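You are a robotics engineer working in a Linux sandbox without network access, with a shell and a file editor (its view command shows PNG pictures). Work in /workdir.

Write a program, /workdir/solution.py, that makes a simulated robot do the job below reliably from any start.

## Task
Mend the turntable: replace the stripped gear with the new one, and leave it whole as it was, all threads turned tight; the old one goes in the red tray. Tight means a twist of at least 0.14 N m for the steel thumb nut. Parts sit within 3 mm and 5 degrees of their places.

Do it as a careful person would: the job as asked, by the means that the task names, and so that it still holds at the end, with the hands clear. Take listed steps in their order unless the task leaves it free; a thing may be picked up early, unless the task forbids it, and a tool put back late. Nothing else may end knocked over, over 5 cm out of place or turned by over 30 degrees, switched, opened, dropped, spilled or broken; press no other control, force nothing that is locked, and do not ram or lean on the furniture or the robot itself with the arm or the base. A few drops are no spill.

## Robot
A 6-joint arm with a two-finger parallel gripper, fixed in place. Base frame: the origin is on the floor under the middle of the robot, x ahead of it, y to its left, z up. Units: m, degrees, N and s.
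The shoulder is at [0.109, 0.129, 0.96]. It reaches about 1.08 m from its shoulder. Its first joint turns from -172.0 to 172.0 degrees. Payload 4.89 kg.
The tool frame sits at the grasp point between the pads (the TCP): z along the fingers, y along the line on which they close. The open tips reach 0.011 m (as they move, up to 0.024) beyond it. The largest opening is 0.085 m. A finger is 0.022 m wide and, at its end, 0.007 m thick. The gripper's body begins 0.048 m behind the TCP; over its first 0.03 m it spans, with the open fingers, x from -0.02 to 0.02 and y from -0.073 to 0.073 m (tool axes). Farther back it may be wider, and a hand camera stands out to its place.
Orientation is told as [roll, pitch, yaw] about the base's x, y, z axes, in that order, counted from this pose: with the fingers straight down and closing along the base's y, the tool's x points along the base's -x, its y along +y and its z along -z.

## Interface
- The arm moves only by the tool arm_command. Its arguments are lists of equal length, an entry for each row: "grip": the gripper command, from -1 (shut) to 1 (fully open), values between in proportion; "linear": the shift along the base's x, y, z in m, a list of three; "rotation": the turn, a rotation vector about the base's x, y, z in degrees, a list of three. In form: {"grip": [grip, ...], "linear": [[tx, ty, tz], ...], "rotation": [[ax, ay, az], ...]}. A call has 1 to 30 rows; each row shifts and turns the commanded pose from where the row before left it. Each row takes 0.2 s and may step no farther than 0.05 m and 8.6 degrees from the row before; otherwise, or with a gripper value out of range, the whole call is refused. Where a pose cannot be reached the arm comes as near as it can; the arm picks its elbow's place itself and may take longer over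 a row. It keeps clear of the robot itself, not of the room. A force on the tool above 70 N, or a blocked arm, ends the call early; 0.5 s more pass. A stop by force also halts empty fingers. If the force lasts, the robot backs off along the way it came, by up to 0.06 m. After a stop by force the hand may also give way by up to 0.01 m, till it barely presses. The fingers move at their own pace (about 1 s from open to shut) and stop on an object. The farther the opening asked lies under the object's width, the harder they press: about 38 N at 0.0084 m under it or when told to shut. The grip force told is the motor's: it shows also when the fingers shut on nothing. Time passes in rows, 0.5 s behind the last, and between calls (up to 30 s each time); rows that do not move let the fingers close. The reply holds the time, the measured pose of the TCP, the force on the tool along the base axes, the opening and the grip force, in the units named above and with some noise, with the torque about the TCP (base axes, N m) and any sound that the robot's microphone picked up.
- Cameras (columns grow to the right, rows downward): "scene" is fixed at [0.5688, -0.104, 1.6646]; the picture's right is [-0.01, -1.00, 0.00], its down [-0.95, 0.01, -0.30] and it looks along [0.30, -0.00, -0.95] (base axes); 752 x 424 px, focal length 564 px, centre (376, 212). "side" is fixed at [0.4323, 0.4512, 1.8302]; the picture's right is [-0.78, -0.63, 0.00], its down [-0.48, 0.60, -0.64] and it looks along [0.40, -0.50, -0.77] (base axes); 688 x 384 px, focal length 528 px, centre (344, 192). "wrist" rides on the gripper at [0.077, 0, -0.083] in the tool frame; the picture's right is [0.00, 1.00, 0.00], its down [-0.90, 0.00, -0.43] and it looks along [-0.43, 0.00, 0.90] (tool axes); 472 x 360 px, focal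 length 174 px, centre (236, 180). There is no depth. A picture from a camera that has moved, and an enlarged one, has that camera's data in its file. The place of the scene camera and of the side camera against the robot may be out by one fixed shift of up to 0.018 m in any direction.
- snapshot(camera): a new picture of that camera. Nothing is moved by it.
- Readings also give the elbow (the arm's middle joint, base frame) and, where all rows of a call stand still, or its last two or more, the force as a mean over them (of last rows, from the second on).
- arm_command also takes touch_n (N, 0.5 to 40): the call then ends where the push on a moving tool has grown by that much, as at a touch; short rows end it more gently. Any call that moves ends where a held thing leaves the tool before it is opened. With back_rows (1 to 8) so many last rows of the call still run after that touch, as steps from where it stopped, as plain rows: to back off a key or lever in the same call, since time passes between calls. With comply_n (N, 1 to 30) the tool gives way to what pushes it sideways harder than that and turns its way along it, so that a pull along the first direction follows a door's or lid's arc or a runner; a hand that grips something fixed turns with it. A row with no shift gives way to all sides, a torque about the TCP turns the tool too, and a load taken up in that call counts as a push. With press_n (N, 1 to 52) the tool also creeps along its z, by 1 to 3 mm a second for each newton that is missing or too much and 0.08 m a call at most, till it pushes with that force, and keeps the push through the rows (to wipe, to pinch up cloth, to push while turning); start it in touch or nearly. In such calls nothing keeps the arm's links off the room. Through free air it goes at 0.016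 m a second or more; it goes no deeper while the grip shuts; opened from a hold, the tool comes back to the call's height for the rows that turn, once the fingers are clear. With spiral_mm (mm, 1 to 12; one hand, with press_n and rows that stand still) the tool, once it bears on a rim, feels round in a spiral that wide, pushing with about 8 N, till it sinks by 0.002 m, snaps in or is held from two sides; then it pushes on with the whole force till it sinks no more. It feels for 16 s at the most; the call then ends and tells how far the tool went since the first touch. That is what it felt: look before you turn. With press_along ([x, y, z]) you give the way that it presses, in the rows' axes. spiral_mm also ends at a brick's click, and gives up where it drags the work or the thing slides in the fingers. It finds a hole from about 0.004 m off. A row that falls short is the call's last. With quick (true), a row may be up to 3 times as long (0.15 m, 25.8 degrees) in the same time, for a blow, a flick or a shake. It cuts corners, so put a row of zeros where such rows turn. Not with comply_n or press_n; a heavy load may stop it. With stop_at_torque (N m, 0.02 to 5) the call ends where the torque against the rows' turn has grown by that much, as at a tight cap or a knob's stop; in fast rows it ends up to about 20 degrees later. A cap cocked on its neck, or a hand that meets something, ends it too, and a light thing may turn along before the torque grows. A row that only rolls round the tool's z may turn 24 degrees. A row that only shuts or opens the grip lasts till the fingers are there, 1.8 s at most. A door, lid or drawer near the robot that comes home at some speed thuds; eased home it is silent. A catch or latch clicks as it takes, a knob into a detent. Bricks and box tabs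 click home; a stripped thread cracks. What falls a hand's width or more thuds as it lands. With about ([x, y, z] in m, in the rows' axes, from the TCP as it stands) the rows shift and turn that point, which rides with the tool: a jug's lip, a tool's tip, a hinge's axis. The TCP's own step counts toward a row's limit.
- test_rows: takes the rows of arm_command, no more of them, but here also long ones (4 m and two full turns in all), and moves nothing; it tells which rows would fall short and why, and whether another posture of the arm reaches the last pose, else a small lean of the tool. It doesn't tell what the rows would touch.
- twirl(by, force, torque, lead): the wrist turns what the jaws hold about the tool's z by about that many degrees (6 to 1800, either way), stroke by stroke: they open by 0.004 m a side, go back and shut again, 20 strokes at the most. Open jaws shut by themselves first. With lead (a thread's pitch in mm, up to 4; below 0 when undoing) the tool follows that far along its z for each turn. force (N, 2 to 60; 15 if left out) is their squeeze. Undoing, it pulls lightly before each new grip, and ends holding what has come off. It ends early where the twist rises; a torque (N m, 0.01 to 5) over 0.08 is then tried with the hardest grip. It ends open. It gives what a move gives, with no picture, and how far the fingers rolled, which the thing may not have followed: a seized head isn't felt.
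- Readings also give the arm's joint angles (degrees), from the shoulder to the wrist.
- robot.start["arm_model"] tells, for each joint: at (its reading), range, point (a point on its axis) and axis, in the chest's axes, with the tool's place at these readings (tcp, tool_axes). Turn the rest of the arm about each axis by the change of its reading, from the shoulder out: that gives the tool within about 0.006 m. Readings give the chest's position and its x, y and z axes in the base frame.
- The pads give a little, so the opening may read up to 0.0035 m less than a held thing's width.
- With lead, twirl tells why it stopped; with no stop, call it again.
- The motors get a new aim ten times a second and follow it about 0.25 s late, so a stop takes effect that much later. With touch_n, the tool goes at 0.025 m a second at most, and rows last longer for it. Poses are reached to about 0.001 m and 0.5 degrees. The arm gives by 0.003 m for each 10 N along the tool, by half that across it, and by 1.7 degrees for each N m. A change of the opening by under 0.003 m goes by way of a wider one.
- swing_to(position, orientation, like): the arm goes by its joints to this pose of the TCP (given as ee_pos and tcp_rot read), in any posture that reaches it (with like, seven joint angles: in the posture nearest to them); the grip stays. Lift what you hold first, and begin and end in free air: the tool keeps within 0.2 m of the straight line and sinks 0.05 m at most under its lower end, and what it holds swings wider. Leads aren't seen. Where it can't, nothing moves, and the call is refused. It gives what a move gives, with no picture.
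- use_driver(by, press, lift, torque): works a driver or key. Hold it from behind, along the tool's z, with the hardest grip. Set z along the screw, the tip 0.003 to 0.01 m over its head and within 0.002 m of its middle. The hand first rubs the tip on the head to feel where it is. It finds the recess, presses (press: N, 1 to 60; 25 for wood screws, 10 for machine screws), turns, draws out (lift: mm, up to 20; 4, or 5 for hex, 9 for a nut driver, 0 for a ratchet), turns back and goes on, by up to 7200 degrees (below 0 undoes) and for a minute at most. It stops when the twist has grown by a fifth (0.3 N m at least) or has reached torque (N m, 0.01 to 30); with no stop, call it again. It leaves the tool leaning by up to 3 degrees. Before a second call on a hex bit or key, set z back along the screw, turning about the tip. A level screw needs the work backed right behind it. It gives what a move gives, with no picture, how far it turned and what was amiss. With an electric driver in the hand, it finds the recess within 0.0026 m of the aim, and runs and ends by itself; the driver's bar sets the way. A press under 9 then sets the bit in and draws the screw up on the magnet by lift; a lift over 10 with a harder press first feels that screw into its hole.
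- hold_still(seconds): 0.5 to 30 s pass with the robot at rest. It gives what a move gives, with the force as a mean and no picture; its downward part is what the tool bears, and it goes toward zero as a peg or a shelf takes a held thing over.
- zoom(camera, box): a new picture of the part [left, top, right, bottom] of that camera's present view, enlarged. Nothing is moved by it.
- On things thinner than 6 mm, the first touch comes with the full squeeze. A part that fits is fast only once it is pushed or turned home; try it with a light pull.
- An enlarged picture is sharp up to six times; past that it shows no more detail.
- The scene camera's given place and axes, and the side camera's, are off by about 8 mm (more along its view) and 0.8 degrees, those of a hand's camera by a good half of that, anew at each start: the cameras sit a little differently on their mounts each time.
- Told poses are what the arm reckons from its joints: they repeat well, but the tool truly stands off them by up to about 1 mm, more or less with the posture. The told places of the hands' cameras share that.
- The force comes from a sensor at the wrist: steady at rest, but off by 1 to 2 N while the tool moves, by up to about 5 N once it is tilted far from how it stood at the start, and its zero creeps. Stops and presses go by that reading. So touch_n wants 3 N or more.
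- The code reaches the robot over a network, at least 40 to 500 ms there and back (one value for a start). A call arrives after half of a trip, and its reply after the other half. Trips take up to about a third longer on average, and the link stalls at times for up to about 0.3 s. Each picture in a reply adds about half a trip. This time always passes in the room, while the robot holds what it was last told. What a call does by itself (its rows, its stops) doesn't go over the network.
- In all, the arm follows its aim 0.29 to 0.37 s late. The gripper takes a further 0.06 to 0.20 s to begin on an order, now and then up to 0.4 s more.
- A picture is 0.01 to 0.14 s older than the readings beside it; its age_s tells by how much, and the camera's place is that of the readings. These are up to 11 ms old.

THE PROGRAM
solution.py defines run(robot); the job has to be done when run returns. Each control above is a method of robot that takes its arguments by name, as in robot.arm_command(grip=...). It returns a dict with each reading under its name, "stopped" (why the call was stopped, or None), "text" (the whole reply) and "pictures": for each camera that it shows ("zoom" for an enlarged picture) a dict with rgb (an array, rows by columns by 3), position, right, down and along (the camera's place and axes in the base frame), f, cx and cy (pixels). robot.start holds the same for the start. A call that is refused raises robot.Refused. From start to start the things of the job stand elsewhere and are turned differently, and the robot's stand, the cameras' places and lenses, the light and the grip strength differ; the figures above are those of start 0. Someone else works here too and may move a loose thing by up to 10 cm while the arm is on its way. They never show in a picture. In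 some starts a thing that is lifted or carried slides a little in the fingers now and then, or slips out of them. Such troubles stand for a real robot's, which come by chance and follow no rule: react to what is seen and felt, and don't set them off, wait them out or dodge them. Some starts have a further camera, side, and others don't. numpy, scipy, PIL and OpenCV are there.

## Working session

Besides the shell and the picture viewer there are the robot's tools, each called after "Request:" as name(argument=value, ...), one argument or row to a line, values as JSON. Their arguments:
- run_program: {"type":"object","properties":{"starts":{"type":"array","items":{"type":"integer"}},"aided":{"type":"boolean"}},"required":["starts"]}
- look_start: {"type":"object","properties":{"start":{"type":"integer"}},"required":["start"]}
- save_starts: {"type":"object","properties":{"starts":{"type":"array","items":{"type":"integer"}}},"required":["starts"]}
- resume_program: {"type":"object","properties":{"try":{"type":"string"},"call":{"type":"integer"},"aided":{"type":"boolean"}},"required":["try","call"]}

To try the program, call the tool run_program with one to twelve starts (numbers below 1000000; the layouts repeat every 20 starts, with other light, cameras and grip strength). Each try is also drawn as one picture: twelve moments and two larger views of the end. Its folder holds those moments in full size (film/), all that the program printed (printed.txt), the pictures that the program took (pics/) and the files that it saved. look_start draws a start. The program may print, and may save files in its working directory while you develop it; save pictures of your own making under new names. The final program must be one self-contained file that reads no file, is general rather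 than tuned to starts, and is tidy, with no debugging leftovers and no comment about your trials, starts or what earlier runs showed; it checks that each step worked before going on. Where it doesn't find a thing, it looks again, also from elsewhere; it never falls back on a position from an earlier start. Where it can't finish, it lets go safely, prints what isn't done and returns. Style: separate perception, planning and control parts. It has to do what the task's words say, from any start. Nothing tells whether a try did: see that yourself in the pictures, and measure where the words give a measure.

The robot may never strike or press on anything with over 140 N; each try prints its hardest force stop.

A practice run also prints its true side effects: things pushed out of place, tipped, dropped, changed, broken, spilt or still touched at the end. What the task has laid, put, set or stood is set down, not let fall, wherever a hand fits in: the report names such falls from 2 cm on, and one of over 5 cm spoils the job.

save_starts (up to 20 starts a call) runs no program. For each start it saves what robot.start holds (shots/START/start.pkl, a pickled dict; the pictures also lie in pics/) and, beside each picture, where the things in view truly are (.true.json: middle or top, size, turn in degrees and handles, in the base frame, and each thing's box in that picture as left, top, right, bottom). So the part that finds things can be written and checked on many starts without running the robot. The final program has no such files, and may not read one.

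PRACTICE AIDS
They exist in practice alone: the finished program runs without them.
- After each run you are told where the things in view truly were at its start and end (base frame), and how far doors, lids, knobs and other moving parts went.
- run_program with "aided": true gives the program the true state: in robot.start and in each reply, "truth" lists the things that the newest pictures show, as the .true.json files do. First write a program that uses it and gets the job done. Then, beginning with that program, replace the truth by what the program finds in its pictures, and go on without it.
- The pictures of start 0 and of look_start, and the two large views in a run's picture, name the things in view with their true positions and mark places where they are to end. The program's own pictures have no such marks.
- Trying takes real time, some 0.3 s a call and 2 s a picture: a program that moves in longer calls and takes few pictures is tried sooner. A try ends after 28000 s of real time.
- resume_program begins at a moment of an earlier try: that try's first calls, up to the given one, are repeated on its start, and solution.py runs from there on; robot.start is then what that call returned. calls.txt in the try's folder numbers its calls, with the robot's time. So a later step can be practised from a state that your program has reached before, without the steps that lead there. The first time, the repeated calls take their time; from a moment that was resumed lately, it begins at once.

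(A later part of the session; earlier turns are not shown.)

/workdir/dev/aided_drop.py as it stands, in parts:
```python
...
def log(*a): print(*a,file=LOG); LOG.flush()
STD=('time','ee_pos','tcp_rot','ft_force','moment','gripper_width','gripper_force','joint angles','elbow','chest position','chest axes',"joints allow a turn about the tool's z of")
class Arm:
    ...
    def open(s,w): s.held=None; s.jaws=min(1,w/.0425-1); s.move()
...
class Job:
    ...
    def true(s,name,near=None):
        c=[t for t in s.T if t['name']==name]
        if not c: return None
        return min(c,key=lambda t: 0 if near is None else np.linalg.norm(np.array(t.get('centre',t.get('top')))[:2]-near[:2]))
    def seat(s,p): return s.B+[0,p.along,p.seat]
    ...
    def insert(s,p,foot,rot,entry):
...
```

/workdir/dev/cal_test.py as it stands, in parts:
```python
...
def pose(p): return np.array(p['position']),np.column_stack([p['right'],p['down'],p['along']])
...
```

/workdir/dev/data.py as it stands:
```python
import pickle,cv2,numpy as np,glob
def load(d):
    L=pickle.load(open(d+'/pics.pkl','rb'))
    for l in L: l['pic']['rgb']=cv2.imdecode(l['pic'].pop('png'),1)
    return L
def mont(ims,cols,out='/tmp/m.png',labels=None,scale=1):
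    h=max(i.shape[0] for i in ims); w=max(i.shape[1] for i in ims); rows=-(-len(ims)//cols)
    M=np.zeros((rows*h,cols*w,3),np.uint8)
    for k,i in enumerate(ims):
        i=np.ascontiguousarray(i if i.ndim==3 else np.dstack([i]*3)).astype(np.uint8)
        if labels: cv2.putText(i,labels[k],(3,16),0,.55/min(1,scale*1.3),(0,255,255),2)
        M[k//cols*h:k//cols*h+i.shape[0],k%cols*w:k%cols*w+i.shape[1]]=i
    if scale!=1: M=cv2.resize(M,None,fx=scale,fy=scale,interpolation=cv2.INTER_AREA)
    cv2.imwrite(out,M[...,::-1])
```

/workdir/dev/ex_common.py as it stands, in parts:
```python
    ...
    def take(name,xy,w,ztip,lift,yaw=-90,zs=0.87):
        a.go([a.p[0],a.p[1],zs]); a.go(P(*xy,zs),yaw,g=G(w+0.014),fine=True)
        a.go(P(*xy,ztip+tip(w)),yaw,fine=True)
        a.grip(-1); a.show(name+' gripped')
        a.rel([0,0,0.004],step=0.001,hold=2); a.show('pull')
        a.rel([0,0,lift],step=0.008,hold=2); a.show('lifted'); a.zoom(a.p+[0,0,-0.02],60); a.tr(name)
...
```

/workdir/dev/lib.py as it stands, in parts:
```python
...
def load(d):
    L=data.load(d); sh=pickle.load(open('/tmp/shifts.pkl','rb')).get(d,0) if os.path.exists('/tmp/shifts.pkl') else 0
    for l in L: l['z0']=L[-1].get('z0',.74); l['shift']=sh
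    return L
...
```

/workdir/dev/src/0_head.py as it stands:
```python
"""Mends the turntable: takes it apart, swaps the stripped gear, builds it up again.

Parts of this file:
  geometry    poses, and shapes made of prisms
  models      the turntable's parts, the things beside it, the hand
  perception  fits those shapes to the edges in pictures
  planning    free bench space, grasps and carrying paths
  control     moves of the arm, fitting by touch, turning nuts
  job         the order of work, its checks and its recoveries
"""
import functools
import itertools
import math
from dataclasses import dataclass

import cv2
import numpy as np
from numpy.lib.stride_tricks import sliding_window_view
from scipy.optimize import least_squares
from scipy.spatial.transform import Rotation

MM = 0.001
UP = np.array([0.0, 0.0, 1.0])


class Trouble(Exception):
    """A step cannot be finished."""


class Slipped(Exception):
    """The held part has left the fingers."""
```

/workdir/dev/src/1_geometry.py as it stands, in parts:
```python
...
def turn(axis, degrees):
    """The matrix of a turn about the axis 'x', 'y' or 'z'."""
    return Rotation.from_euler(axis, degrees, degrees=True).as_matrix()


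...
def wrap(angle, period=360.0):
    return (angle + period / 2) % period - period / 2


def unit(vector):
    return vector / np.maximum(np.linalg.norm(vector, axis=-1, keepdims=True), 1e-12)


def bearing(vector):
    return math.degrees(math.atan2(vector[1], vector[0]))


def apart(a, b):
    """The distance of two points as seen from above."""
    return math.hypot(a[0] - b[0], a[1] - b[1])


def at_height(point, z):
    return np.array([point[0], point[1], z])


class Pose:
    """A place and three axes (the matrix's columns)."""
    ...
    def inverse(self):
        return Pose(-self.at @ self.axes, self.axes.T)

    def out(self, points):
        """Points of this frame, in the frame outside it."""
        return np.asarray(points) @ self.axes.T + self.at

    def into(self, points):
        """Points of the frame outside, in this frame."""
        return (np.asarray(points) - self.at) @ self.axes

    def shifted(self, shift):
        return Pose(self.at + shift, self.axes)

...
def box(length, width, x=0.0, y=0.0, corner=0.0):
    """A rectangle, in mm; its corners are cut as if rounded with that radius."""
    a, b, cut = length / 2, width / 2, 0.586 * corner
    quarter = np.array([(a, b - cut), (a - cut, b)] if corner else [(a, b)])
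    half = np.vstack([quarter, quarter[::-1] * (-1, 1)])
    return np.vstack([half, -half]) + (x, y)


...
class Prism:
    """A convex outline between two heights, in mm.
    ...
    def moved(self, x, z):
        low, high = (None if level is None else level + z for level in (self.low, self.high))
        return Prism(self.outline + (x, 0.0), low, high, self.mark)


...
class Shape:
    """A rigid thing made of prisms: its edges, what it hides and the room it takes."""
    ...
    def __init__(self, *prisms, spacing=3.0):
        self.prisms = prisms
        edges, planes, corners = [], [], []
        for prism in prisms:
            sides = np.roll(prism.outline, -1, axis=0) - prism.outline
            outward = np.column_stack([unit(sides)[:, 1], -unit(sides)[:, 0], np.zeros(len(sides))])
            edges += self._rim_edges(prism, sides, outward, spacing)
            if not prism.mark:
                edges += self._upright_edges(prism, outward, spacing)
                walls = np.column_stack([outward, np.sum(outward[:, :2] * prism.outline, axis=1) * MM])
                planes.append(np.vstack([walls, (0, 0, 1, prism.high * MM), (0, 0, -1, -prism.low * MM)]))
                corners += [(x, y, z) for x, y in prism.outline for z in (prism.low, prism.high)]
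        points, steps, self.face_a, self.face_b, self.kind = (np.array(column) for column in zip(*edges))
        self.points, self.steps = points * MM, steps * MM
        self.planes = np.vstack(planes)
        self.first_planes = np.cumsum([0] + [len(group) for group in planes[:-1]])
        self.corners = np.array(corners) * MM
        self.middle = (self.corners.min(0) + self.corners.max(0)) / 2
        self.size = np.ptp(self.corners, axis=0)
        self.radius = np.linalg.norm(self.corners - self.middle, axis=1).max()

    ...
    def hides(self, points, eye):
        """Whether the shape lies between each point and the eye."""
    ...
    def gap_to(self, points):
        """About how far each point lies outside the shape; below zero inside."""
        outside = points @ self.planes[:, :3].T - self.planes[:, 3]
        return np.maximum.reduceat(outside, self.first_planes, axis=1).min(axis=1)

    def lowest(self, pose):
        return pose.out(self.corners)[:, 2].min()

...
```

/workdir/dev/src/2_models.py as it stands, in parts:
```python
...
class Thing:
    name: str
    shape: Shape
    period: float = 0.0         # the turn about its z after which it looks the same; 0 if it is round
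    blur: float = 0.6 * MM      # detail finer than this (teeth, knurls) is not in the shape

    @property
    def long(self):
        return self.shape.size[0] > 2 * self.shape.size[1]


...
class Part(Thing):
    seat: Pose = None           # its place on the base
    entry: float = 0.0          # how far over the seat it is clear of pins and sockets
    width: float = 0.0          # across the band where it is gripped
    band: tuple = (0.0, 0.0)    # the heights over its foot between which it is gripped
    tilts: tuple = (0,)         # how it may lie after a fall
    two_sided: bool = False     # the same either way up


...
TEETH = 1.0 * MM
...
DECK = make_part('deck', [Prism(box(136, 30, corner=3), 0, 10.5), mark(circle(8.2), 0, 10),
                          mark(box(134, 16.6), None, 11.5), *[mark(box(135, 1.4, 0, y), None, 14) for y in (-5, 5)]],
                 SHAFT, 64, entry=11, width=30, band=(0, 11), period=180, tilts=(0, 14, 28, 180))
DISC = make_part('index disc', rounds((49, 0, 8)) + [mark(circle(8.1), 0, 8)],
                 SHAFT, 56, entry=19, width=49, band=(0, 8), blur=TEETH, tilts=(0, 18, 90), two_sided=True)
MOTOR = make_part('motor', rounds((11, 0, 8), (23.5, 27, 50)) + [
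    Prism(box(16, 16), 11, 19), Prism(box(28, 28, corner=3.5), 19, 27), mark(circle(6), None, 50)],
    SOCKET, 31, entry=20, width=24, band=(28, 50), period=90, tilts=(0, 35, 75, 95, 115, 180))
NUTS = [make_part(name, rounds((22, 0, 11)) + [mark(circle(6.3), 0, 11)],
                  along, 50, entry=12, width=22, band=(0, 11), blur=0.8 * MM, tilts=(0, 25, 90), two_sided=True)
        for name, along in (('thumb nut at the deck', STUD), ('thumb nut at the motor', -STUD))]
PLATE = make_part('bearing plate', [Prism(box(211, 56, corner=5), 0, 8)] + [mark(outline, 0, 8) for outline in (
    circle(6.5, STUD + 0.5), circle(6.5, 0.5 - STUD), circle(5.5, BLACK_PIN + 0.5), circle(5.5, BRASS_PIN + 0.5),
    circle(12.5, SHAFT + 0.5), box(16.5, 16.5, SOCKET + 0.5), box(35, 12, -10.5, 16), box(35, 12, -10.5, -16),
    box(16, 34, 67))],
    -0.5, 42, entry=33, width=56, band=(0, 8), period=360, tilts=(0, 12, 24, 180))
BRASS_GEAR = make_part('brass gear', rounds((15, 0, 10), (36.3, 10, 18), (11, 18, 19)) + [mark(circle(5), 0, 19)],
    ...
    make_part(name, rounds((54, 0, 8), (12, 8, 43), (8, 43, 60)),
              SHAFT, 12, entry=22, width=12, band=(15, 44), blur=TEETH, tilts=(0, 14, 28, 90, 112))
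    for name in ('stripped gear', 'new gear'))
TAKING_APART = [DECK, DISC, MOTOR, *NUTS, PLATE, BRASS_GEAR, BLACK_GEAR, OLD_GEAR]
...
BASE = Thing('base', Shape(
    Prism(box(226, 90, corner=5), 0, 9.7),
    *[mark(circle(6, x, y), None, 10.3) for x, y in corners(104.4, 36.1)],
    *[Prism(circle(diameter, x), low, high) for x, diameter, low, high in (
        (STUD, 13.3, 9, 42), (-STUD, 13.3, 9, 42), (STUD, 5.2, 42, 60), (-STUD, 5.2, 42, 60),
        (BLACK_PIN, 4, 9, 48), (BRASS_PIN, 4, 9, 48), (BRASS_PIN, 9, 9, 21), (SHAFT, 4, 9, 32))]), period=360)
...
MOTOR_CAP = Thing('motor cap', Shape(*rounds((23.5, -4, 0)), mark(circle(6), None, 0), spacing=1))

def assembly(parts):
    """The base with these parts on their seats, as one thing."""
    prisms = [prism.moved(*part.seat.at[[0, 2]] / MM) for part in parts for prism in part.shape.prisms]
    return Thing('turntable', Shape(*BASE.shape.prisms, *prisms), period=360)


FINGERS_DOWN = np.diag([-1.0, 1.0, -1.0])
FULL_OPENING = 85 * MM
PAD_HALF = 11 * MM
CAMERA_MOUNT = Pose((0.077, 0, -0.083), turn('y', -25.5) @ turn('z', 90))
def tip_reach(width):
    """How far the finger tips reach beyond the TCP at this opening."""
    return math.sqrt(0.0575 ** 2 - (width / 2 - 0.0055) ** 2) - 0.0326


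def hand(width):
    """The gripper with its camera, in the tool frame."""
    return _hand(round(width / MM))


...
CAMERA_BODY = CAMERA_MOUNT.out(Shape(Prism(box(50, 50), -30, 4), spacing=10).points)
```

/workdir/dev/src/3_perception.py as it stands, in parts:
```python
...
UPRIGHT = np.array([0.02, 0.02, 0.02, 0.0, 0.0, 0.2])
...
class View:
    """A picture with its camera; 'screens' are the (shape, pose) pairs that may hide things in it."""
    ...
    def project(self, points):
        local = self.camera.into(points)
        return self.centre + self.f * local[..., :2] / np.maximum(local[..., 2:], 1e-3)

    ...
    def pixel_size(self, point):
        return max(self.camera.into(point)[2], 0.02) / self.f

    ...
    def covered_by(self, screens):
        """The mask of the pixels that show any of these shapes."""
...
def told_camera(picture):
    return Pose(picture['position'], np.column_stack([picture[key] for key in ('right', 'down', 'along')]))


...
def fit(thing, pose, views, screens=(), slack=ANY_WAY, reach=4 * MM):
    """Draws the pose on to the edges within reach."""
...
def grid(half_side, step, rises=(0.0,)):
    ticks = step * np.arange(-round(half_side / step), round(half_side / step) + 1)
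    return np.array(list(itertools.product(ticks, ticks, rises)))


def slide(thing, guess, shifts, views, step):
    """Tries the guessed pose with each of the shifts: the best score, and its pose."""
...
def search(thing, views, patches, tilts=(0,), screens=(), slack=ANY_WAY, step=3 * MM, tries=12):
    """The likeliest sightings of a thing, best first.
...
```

```bash
cd /workdir && python3 - <<'EOF'
s=open('dev/src/1_geometry.py').read()
def rep(a,b):
    global s
    assert a in s,a
    s=s.replace(a,b)
rep("""                corners += [(x, y, z) for x, y in prism.outline for z in (prism.low, prism.high)]
""","""                self.hulls.append(np.array([(x, y, z) for x, y in prism.outline for z in (prism.low, prism.high)]) * MM)
""")
rep("""        self.prisms = prisms
        edges, planes, corners = [], [], []""","""        self.prisms, self.hulls = prisms, []
        edges, planes = [], []""")
rep("self.corners = np.array(corners) * MM","self.corners = np.vstack(self.hulls)")
rep("""class Slipped(Exception):
    \"\"\"The held part has left the fingers.\"\"\"
""" if False else "def at_height","""def angle_of(axes):
    return math.degrees(Rotation.from_matrix(axes).magnitude())


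def at_height""")
open('dev/src/1_geometry.py','w').write(s)
s=open('dev/src/0_head.py').read()
rep("from numpy.lib.stride_tricks import sliding_window_view\n","from scipy.ndimage import maximum_filter1d\n")
rep('''class Slipped(Exception):
    """The held part has left the fingers."""
''','''class Setback(Exception):
    """One attempt has failed; look again and try anew."""
''')
open('dev/src/0_head.py','w').write(s)
s=open('dev/src/2_models.py').read()
rep("tilts=(0, 12, 24, 180))","tilts=(0, 12, 24))")
rep("""    tilts: tuple = (0,)         # how it may lie after a fall
""","""    lying: float = 90.0         # its tilt when it lies on its side
""")
rep("""is not in the shape
""","""is not in the shape
    tilts: tuple = (0,)         # how it may lie after a fall
""")
rep("period=90, tilts=(0, 35, 75, 95, 115, 180))","period=90, lying=95, tilts=(0, 35, 75, 95, 115, 180))")
rep("blur=TEETH, tilts=(0, 14, 28, 90, 112))","blur=TEETH, lying=113, tilts=(0, 14, 28, 113))")
rep("""

def assembly(parts):""","""
TURNTABLE_OUTLINE = Thing('turntable', Shape(
    BASE.shape.prisms[0],
    *[part.shape.prisms[index].moved(*part.seat.at[[0, 2]] / MM)
      for part, index in ((PLATE, 0), (DECK, 0), (DISC, 0), (MOTOR, 1), (NUTS[1], 0))], spacing=6), period=360)


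def assembly(parts):""")
s+='''
UPPER_ARM_AND_FOREARM, WRIST_ASIDE, WRIST_LINK, WRIST_TO_TCP, WRIST_RADIUS = 0.817, 0.134, 0.1, 0.242, 0.06
'''
open('dev/src/2_models.py','w').write(s)

s=open('dev/src/3_perception.py').read()
s+='''

def solve_mount(shots, mount, cap, known_height=None):
    """How the camera sits on the hand, from pictures of the motor's cap taken from all round.

    Each shot is (picture, tool pose). Gives the mount, the cap's middle and the remaining error.
    """
    def mount_of(values):
        return mount @ Pose(values[:3], Rotation.from_rotvec(values[3:6]).as_matrix())

    def errors(values, seen):
        views = [View(picture, tool @ mount_of(values)) for picture, tool, _ in seen]
        misses = [(view.project(values[6:]) - pixel) * view.pixel_size(cap) for view, (*_, pixel) in zip(views, seen)]
        height = 0.0 if known_height is None else values[8] - known_height
        return np.r_[np.ravel(misses) / (0.1 * MM), values[:3] / (5 * MM), values[3:6] / 0.008, height / (0.1 * MM)]

    values = np.r_[np.zeros(6), cap]
    for half_side in (22 * MM, 4 * MM):
        seen = []
        for picture, tool in shots:
            view = View(picture, tool @ mount_of(values))
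            _, guess = slide(MOTOR_CAP, Pose(values[6:]), grid(half_side, MM, (-8 * MM, 0, 8 * MM)), [view], MM)
            sighting = fit(MOTOR_CAP, guess, [view], slack=UPRIGHT, reach=2 * MM)
            if sighting.share > 0.5:
                seen.append((picture, tool, view.project(sighting.pose.at)))
        if len(seen) < 5:
            return mount, cap, math.inf
        values = least_squares(errors, values, args=(seen,), x_scale=MM, loss='soft_l1', f_scale=2).x
    return mount_of(values), values[6:], np.abs(errors(values, seen)[:-7]).max() * 0.1 * MM


def bare_bench(view, base):
    """The mask of the pixels that have the colour of the bench round the base."""
    shades = np.log(cv2.GaussianBlur(view.rgb.astype(np.float32), (0, 0), 1.0) + 10)
    colour = np.dstack([shades[..., 0] - shades[..., 1], shades[..., 1] - shades[..., 2], shades[..., 1]])
    ring = view.project(base.out(Shape(Prism(box(290, 170), 0, 1), spacing=10).points))
    column, row = np.rint(ring[view.frames(ring)]).astype(int).T
    hand_shows = view.covered_by(view.screens)
    usual = np.median(colour[row, column][~hand_shows[row, column]], axis=0)
    return (np.linalg.norm((colour - usual) / (0.11, 0.15, 0.7), axis=2) < 1) & ~hand_shows
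'''
open('dev/src/3_perception.py','w').write(s)
EOF
cat > dev/src/4_planning.py <<'EOF'

# ---------------------------------------------------------------- planning

MAP_CELLS = 1100
FINGER_SPARE = 14 * MM      # how much wider than the part the fingers open
TIP_GAP = 1.3 * MM          # how far the finger tips stay off what lies under the gripped band
HOVER = 125 * MM            # the TCP's height over the bench for a close look
CARRY_GAP, CARRY_FLOOR = 14 * MM, 20 * MM
MOST_LEAN, MOST_PITCH = 62.0, 25.0


class Bench:
    """What is where on the bench, and height maps of it with cells of 1 mm."""

    def __init__(self, base):
        self.z = base.at[2]
        self.corner = base.at[:2] - MAP_CELLS * MM / 2
        self.poses = {BASE: base}
        self.mounted = list(TAKING_APART)
        self.reserved = {}
        self.unknown = np.zeros((MAP_CELLS, MAP_CELLS), np.float32)

    def pose_of(self, thing):
        return self.poses[BASE] @ thing.seat if thing in self.mounted else self.poses.get(thing)

    def solids(self, without=None):
        return [(thing.shape, self.pose_of(thing)) for thing in (*self.poses, *self.mounted) if thing is not without]

    def forget(self, thing):
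        self.poses.pop(thing, None)
        self.mounted = [part for part in self.mounted if part is not thing]

    def set_height(self, z):
        self.poses = {thing: pose.shifted(UP * (z - self.z)) for thing, pose in self.poses.items()}
        self.z = z

    def cells(self, points):
        return np.rint((points[..., :2] - self.corner) / MM).astype(np.int32).clip(0, MAP_CELLS - 1)

    def height(self, relief, points):
        """The height that a map gives under each point."""
        cells = self.cells(points)
        return self.z + relief[cells[..., 1], cells[..., 0]]

    def relief(self, solids, margin):
        relief = np.zeros_like(self.unknown)
        for hull in sorted((pose.out(hull) for shape, pose in solids for hull in shape.hulls),
                           key=lambda hull: hull[:, 2].max()):
            cv2.fillConvexPoly(relief, cv2.convexHull(self.cells(hull)), hull[:, 2].max() - self.z)
        return widened(relief, margin)

    def map_unknown(self, views):
        """Maps how high other things may stand: space is free where bare bench shows through it."""
        ticks, levels = np.arange(2.5, MAP_CELLS, 5) * MM, np.arange(0, 0.26, 0.015)
        z, y, x = np.meshgrid(levels + self.z, ticks + self.corner[1], ticks + self.corner[0], indexing='ij')
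        free = np.zeros(z.shape, bool)
        for view in views:
            bare = bare_bench(view, self.poses[BASE])
            bare |= view.covered_by(self.solids()) & ~view.covered_by(view.screens)
            pixels = view.project(np.stack([x, y, z], axis=-1))
            framed = view.frames(pixels)
            column, row = np.rint(pixels[framed]).astype(int).T
            free[framed] |= bare[row, column]
        free[-1] = True
        heights = cv2.morphologyEx(levels[free.argmax(axis=0)].astype(np.float32), cv2.MORPH_OPEN, np.ones((2, 2)))
        self.unknown = cv2.resize(heights, self.unknown.shape, interpolation=cv2.INTER_NEAREST)

    def patches(self, thing, centre, radius, half_side=30 * MM):
        """Squares of the bench round a place, each with the heights at which the thing may rest there."""
        relief = self.relief(self.solids(thing), half_side)
        for shift in grid(radius, 2 * half_side):
            middle = at_height(centre + shift, self.z)
            if np.linalg.norm(shift) <= radius + half_side / 2:
                top = self.height(relief, middle) - self.z
                yield middle, half_side, np.linspace(0, top, math.ceil(top / (9 * MM)) + 1)

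    def has_room_for(self, thing, pose):
        """Whether the thing could be there, without being inside the bench or another thing."""
        points = pose.out(thing.shape.points)
        inside = points[:, 2] < self.z - 5 * MM
        for shape, place in self.solids(thing):
            inside |= shape.gap_to(place.into(points)) < 0.8 * MM
        return inside.mean() < 0.45


def widened(relief, margin):
    return cv2.dilate(relief, cv2.getStructuringElement(cv2.MORPH_ELLIPSE, (2 * round(margin / MM) + 1,) * 2))


class Reach:
    """Which tool poses the arm can take."""

    def __init__(self, start):
        self.shoulder = np.add(start['chest position'], start['arm_model']['point'][0])

    def heading(self, point):
        """The first joint's angle that brings the wrist to a point."""
        distance = max(apart(point, self.shoulder), WRIST_ASIDE)
        return bearing(point - self.shoulder) - math.degrees(math.asin(WRIST_ASIDE / distance))

    def wrist(self, tool):
        """The middles of the three wrist joints, from the tool back; None if the pose is out of reach."""
        last = tool.out(-UP * WRIST_TO_TCP)
        aside = turn('z', self.heading(last))[:, 1]
        link = unit(np.cross(tool.axes[:, 2], aside))
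        joints = np.array([last, last - WRIST_LINK * link, last - WRIST_LINK * link - WRIST_ASIDE * aside])
        stretch = np.linalg.norm(joints[2] - self.shoulder)
        untwisted = -tool.axes[:, 0] @ link > math.cos(math.radians(166))
        return joints if 0.25 < stretch < UPPER_ARM_AND_FOREARM - 6 * MM and untwisted else None

    def twist_and_lean(self, tool):
        """A tool's axes as a turn about the upright, within the last joint's range, and a lean after it."""
        axis = np.cross(-UP, tool.axes[:, 2])
        lean = unit(axis) * math.acos(np.clip(-tool.axes[2, 2], -1, 1))
        yaw = Pose(tool.at, Rotation.from_rotvec(-lean).as_matrix() @ tool.axes).yaw
        heading = self.heading(tool.at)
        return heading + wrap(yaw - heading), lean


def lean_of(tool):
    return 180.0 - tool.tilt


def fingers_down(at, yaw):
    return Pose(at, turn('z', yaw) @ FINGERS_DOWN)


@dataclass
class Transfer:
    """A way to move a part: where the tool takes it, how it sits in the hand, where it is to end."""
    pick: Pose
    grip: Pose
    target: Pose


class Planner:
    """Plans for moving one thing among all the others as they stand now."""

    def __init__(self, bench, reach, thing=None):
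        self.bench, self.reach, self.thing = bench, reach, thing
        self.tight = bench.relief(bench.solids(thing), 2 * MM)
        self.roomy = widened(self.tight, 10 * MM)
        self.usual_yaw = bench.poses[BASE].yaw + 180.0

    def depth(self, relief, points):
        """How far the points would have to rise to be clear of a height map."""
        return np.max(self.bench.height(relief, points) - points[:, 2])

    def awkwardness(self, tool, width):
        """A cost of the hand being there; infinite if it cannot be."""
        joints = self.reach.wrist(tool)
        if joints is None or self.reach.wrist(Pose(at_height(tool.at, self.bench.z + HOVER), tool.axes)) is None:
            return math.inf
        fingers = tool.out(finger_points(width))
        bulk = np.vstack([tool.out(CAMERA_BODY), joints - UP * WRIST_RADIUS])
        if self.depth(self.tight, fingers) > -0.5 * MM or self.depth(self.roomy, bulk) > -4 * MM:
            return math.inf
        points = np.vstack([fingers, bulk])
        in_unknown = np.clip(self.bench.height(self.bench.unknown, points) - points[:, 2], 0, 30 * MM) / (30 * MM)
        near_things = self.bench.height(self.roomy, fingers) > fingers[:, 2]
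        yaw, _ = self.reach.twist_and_lean(tool)
        return (100 * in_unknown.mean() + 30 * near_things.mean() + lean_of(tool) / 10
                + abs(wrap(yaw - self.usual_yaw)) / 60)

    def grasps(self, pose, most_pitch):
        """The (cost, tool pose) of the ways to grip the part where it is, cheapest first."""
        part, options = self.thing, []
        if part.long:
            frames = [pose.axes @ turn('z', spin) for spin in (0, 180)]
        else:
            level = turn('z', bearing(pose.axes[:, 2]) if pose.tilt > 1 else self.usual_yaw) @ turn('y', pose.tilt)
            frames = [level @ turn('z', spin) for spin in range(0, 360, 15 if pose.tilt < 45 or pose.tilt > 135 else 180)]
        for frame, pitch in itertools.product(frames, range(-180, 180, 5)):
            axes = frame @ turn('y', pitch) @ FINGERS_DOWN
            if abs(pitch) <= most_pitch and -axes[2, 2] > math.cos(math.radians(MOST_LEAN)):
                tool = self._grasp(pose, axes, pitch)
                cost = math.inf if tool is None else self.awkwardness(tool, part.width) + abs(pitch) / 4
                if cost < math.inf:
                    options.append((cost, tool))
        return sorted(options, key=lambda option: option[0])

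    def _grasp(self, pose, axes, pitch):
        """The tool with these axes, as deep round the part's band as there is room; None if it hardly holds."""
        part, (low, high) = self.thing, self.thing.band
        cos, sin = math.cos(math.radians(pitch)), math.sin(math.radians(pitch))
        beyond = TIP_GAP + PAD_HALF * (abs(cos) + abs(sin))
        level = low + beyond if cos > 0.3 else high - beyond if cos < -0.3 else (low + high) / 2
        tip = tip_reach(part.width)
        tool = Pose(pose.out(UP * level) - axes[:, 2] * (tip - PAD_HALF), axes)
        tool = tool.shifted(UP * max(0.0, self.depth(self.tight, tool.out(finger_points(part.width))) + MM))
        x, _, z = tool.into(pose.out(np.outer(np.arange(low, high, 0.5 * MM), UP))).T
        between_pads = (np.abs(x) < PAD_HALF) & (z < tip) & (z > tip - 35 * MM)
        return tool if between_pads.sum() * 0.5 * MM >= 4 * MM else None

    def transfer(self, pose, targets, most_pitch):
        """The cheapest way from a pose to one of the (cost, pose) targets; None if there is none."""
        best, least = None, math.inf
        for cost, pick in self.grasps(pose, most_pitch):
            grip = pick.inverse() @ pose
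            for extra, target in targets:
                put = target @ grip.inverse()
                if cost + extra < least and lean_of(put) <= MOST_LEAN:
                    total = cost + extra + self.awkwardness(put, self.thing.width)
                    if total < least:
                        best, least = Transfer(pick, grip, target), total
        return best

    def turnings(self, place, period):
        """A place turned about the upright by all multiples of the period, with a cost for the turn."""
        turns = sorted(wrap(np.arange(0, 360, period or 15)), key=abs)
        return [(abs(angle) / 45, Pose(place.at, turn('z', angle) @ place.axes)) for angle in turns]

    def free_spots(self, size, near):
        """Bare places in reach for a rectangle that lies along the base, nearest first."""
        bench, base = self.bench, self.bench.poses[BASE]
        others = [(part.shape, pose) for part, pose in bench.reserved.items() if part is not self.thing]
        taken = np.maximum.reduce([self.roomy, bench.relief(others, 12 * MM), widened(bench.unknown, 22 * MM)])
        along, across = (np.linspace(-side / 2, side / 2, math.ceil(side / (8 * MM)) + 1) for side in size)
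        footprint = np.array(list(itertools.product(along, across, [0.0]))) @ base.axes.T
        spots = at_height(base.at, bench.z) + grid(0.42, 10 * MM) @ base.axes.T
        spots = spots[np.all(bench.height(taken, spots[:, None] + footprint) <= bench.z + MM, axis=1)]
        spots = [spot for spot in spots if self.reach.wrist(fingers_down(spot + UP * 0.17, self.usual_yaw)) is not None]
        return sorted(spots, key=lambda spot: apart(spot, near))

    def parking_place(self, near):
        """An upright place on the bench with room for the part and the fingers round it."""
        spots = self.free_spots(self.thing.shape.size[:2] + (10 * MM, 50 * MM), near)
        if not spots:
            raise Trouble(f'there is no free place on the bench for the {self.thing.name}')
        return Pose(spots[0], self.bench.poses[BASE].axes)

    def righting(self, pose):
        """A transfer that brings a part that is not upright, or not to be gripped squarely, a step nearer to it."""
        part = self.thing
        if pose.tilt < 45:
            place = self.parking_place(pose.at)
            return self.transfer(pose, self.turnings(place, 180 if part.long else 0), MOST_LEAN)
        if part.long:
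            return None
        spots = self._scattered(self.free_spots((2 * part.shape.radius + 40 * MM,) * 2, pose.at))
        return self._turn_over(pose, spots) or self._lay_ready(pose, spots)

    def _turn_over(self, pose, spots):
        tilt = 0.0 if pose.tilt < 135 else self.thing.lying
        return self.transfer(pose, [(apart(spot, pose.at) * 10, self._resting(spot, yaw, tilt, pose))
                                    for spot in spots for yaw in range(0, 360, 30)], 180)

    def _lay_ready(self, pose, spots):
        """Moves the part, lying as it is, to where the hand has room to turn it over."""
        tilt = self.thing.lying if pose.tilt < 135 else 180.0
        for spot, yaw in itertools.product(spots, (90, -90, 60, -60, 120, -120)):
            target = self._resting(spot, yaw, tilt, pose)
            if self._turn_over(target, spots):
                transfer = self.transfer(pose, self.turnings(target, 0 if tilt == 180 else 360), 180)
                if transfer:
                    return transfer
        return None

    def _resting(self, spot, yaw, tilt, pose):
        """The part on the bench, tilted toward the yaw, and turned about its own axis as it is in 'pose'."""
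        own = (turn('z', bearing(pose.axes[:, 2])) @ turn('y', pose.tilt)).T @ pose.axes
        origin = Pose(np.zeros(3), turn('z', yaw) @ turn('y', tilt) @ own)
        shape = self.thing.shape
        return origin.shifted(spot - at_height(origin.out(shape.middle), shape.lowest(origin)))

    @staticmethod
    def _scattered(spots, spacing=50 * MM, most=10):
        chosen = []
        for spot in spots:
            if len(chosen) < most and all(apart(spot, other) > spacing for other in chosen):
                chosen.append(spot)
        return chosen

    def viewpoints(self, points, height, count):
        """Tool poses, turned well apart, from which the hand's camera sees the points."""
        middle = at_height(points.mean(axis=0), self.bench.z + height)
        inward = unit(at_height(self.reach.shoulder - middle, 0))
        options = []
        for yaw, back in itertools.product(self.usual_yaw + np.arange(0, 360, 30), np.arange(0, 0.2, 0.03)):
            tool = fingers_down(middle + back * inward, yaw)
            hidden = hand(FULL_OPENING).hides(tool.into(points), CAMERA_MOUNT.at).mean()
            options.append((self.awkwardness(tool, FULL_OPENING) + 100 * back + 12 * hidden, yaw, tool))
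        chosen = []
        for cost, yaw, tool in sorted(options, key=lambda option: option[0]):
            if cost < math.inf and all(abs(wrap(yaw - tool.yaw)) > 75 for tool in chosen):
                chosen.append(tool)
        return chosen[:count]

    def route(self, start, end, points):
        """Tool poses from one to another that keep the points, which ride with the tool, over everything."""
        (yaw, lean), (end_yaw, end_lean) = self.reach.twist_and_lean(start), self.reach.twist_and_lean(end)
        turning = abs(end_yaw - yaw) + math.degrees(np.linalg.norm(end_lean - lean))
        count = math.ceil(max(apart(start.at, end.at) / (22 * MM), turning / 8.2, 1))
        poses = [Pose(start.at + share * (end.at - start.at),
                      Rotation.from_rotvec(lean + share * (end_lean - lean)).as_matrix()
                      @ turn('z', yaw + share * (end_yaw - yaw)) @ FINGERS_DOWN)
                 for share in np.linspace(0, 1, count + 1)]
        others = np.clip(self.bench.unknown, CARRY_FLOOR, 45 * MM)
        relief = widened(np.maximum(self.tight, others), 12 * MM)
        least = [pose.at[2] + self.depth(relief, pose.out(points)) + CARRY_GAP for pose in poses]
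        least = np.r_[start.at[2], maximum_filter1d(least, 3), end.at[2]]
        heights = np.minimum(np.maximum.accumulate(least), np.maximum.accumulate(least[::-1])[::-1])
        return [Pose(at_height(pose.at, z), pose.axes) for pose, z in zip(poses, heights[1:-1])]


@functools.lru_cache(maxsize=None)
def finger_points(width):
    """Points of the gripper, both shut on a part this wide and open round it."""
    return np.vstack([hand(width).points, hand(min(width + FINGER_SPARE, FULL_OPENING)).points])
EOF
cat > /tmp/t5.py <<'EOF'
exec(open('/workdir/dev/lib.py').read())
for s in range(int(sys.argv[1]),20,2):
    d=pickle.load(open(f'shots/{s}/start.pkl','rb'))
    import json
    tj=json.load(open(glob.glob(f'shots/{s}/pics/*scene.true.json')[0])); tj=tj if isinstance(tj,list) else list(tj.values())[0]
    B=[t for t in tj if t['name']=='turntable base'][0]['centre']
    T=Pose(d['ee_pos'],Rotation.from_euler('xyz',d['tcp_rot'],degrees=True).as_matrix()@FINGERS_DOWN); m=T.inverse()@told_camera(d['pictures']['wrist'])
    t0=time.time(); v=View(d['pictures']['scene'])
    patches=[(np.array([x,y,.74]),.15,(-.05,0,.05)) for x in(.55,.85) for y in(-.45,-.15,.15,.45)]
    R=search(TURNTABLE_OUTLINE,[v],patches,slack=UPRIGHT,step=.006)
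    far=[r for r in R if apart(r.pose.at,R[0].pose.at)>.04]
    print(s,round(angle_of(m.axes@CAMERA_MOUNT.axes.T),2),[(((r.pose.at-at_height(B,.74))*1e3).round().tolist(),round(r.pose.yaw),round(float(r.share),2)) for r in R[:1]+[r for r in R if abs(wrap(r.pose.yaw-R[0].pose.yaw))>20][:1]+far[:1]],round(time.time()-t0,1),flush=True)
EOF
export OMP_NUM_THREADS=1 OPENBLAS_NUM_THREADS=1; (python3 /tmp/t5.py 0 >/tmp/a.txt 2>&1 & python3 /tmp/t5.py 1 >/tmp/b.txt 2>&1; wait); cat /tmp/a.txt /tmp/b.txt | cut -c1-200 | head -30
```

```text
Traceback (most recent call last):
  File "/tmp/t5.py", line 6, in <module>
    B=[t for t in tj if t['name']=='turntable base'][0]['centre']
                  ^^
TypeError: 'float' object is not iterable
Traceback (most recent call last):
  File "/tmp/t5.py", line 6, in <module>
    B=[t for t in tj if t['name']=='turntable base'][0]['centre']
                  ^^
TypeError: 'float' object is not iterable
```

```bash
cd /workdir && python3 -c "
import json,glob
t=json.load(open(glob.glob('shots/0/pics/*scene.true.json')[0])); print({k:str(v)[:60] for k,v in t.items()})"
sed -i "s/list(tj.values())\[0\]/[v for v in tj.values() if isinstance(v,list) and isinstance(v[0],dict)][0]/" /tmp/t5.py
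export OMP_NUM_THREADS=1 OPENBLAS_NUM_THREADS=1; (python3 /tmp/t5.py 0 >/tmp/a.txt 2>&1 & python3 /tmp/t5.py 1 >/tmp/b.txt 2>&1; wait); cat /tmp/a.txt /tmp/b.txt | cut -c1-200 | head -30
```

```text
{'time_s': '0.0', 'things': "[{'name': 'new gear', 'centre': [0.962, -0.294, 0.771], 'siz"}
0 0.04 [([-2.0, 17.0, 9.0], 90, 0.61), ([-355.0, 380.0, -50.0], -90, 0.7), ([-355.0, 380.0, -50.0], -90, 0.7)] 6.3
Traceback (most recent call last):
  File "/tmp/t5.py", line 6, in <module>
    B=[t for t in tj if t['name']=='turntable base'][0]['centre']
      ~~~~~~~~~~~~~~~~~~~~~~~~~~~~~~~~~~~~~~~~~~~~~~^^^
IndexError: list index out of range
1 0.13 [([89.0, -527.0, -51.0], -27, 0.22), ([88.0, -521.0, -51.0], -207, 0.06), ([7.0, -517.0, -54.0], -153, 0.17)] 5.8
3 0.1 [([-15.0, 18.0, 8.0], -270, 0.61), ([-15.0, 18.0, 9.0], -90, 0.47), ([53.0, -461.0, 0.0], -90, 0.24)] 5.8
Traceback (most recent call last):
  File "/tmp/t5.py", line 6, in <module>
    B=[t for t in tj if t['name']=='turntable base'][0]['centre']
      ~~~~~~~~~~~~~~~~~~~~~~~~~~~~~~~~~~~~~~~~~~~~~~^^^
IndexError: list index out of range
```

```bash
cd /workdir && python3 -c "
import sys; sys.path.insert(0,'dev')
from data import *
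ims=[cv2.resize(pickle.load(open(f'shots/{s}/start.pkl','rb'))['pictures']['scene']['rgb'],(480,270),interpolation=cv2.INTER_AREA) for s in range(20)]
mont(ims,4,labels=[str(s) for s in range(20)])"
```

```text
(no output)
```

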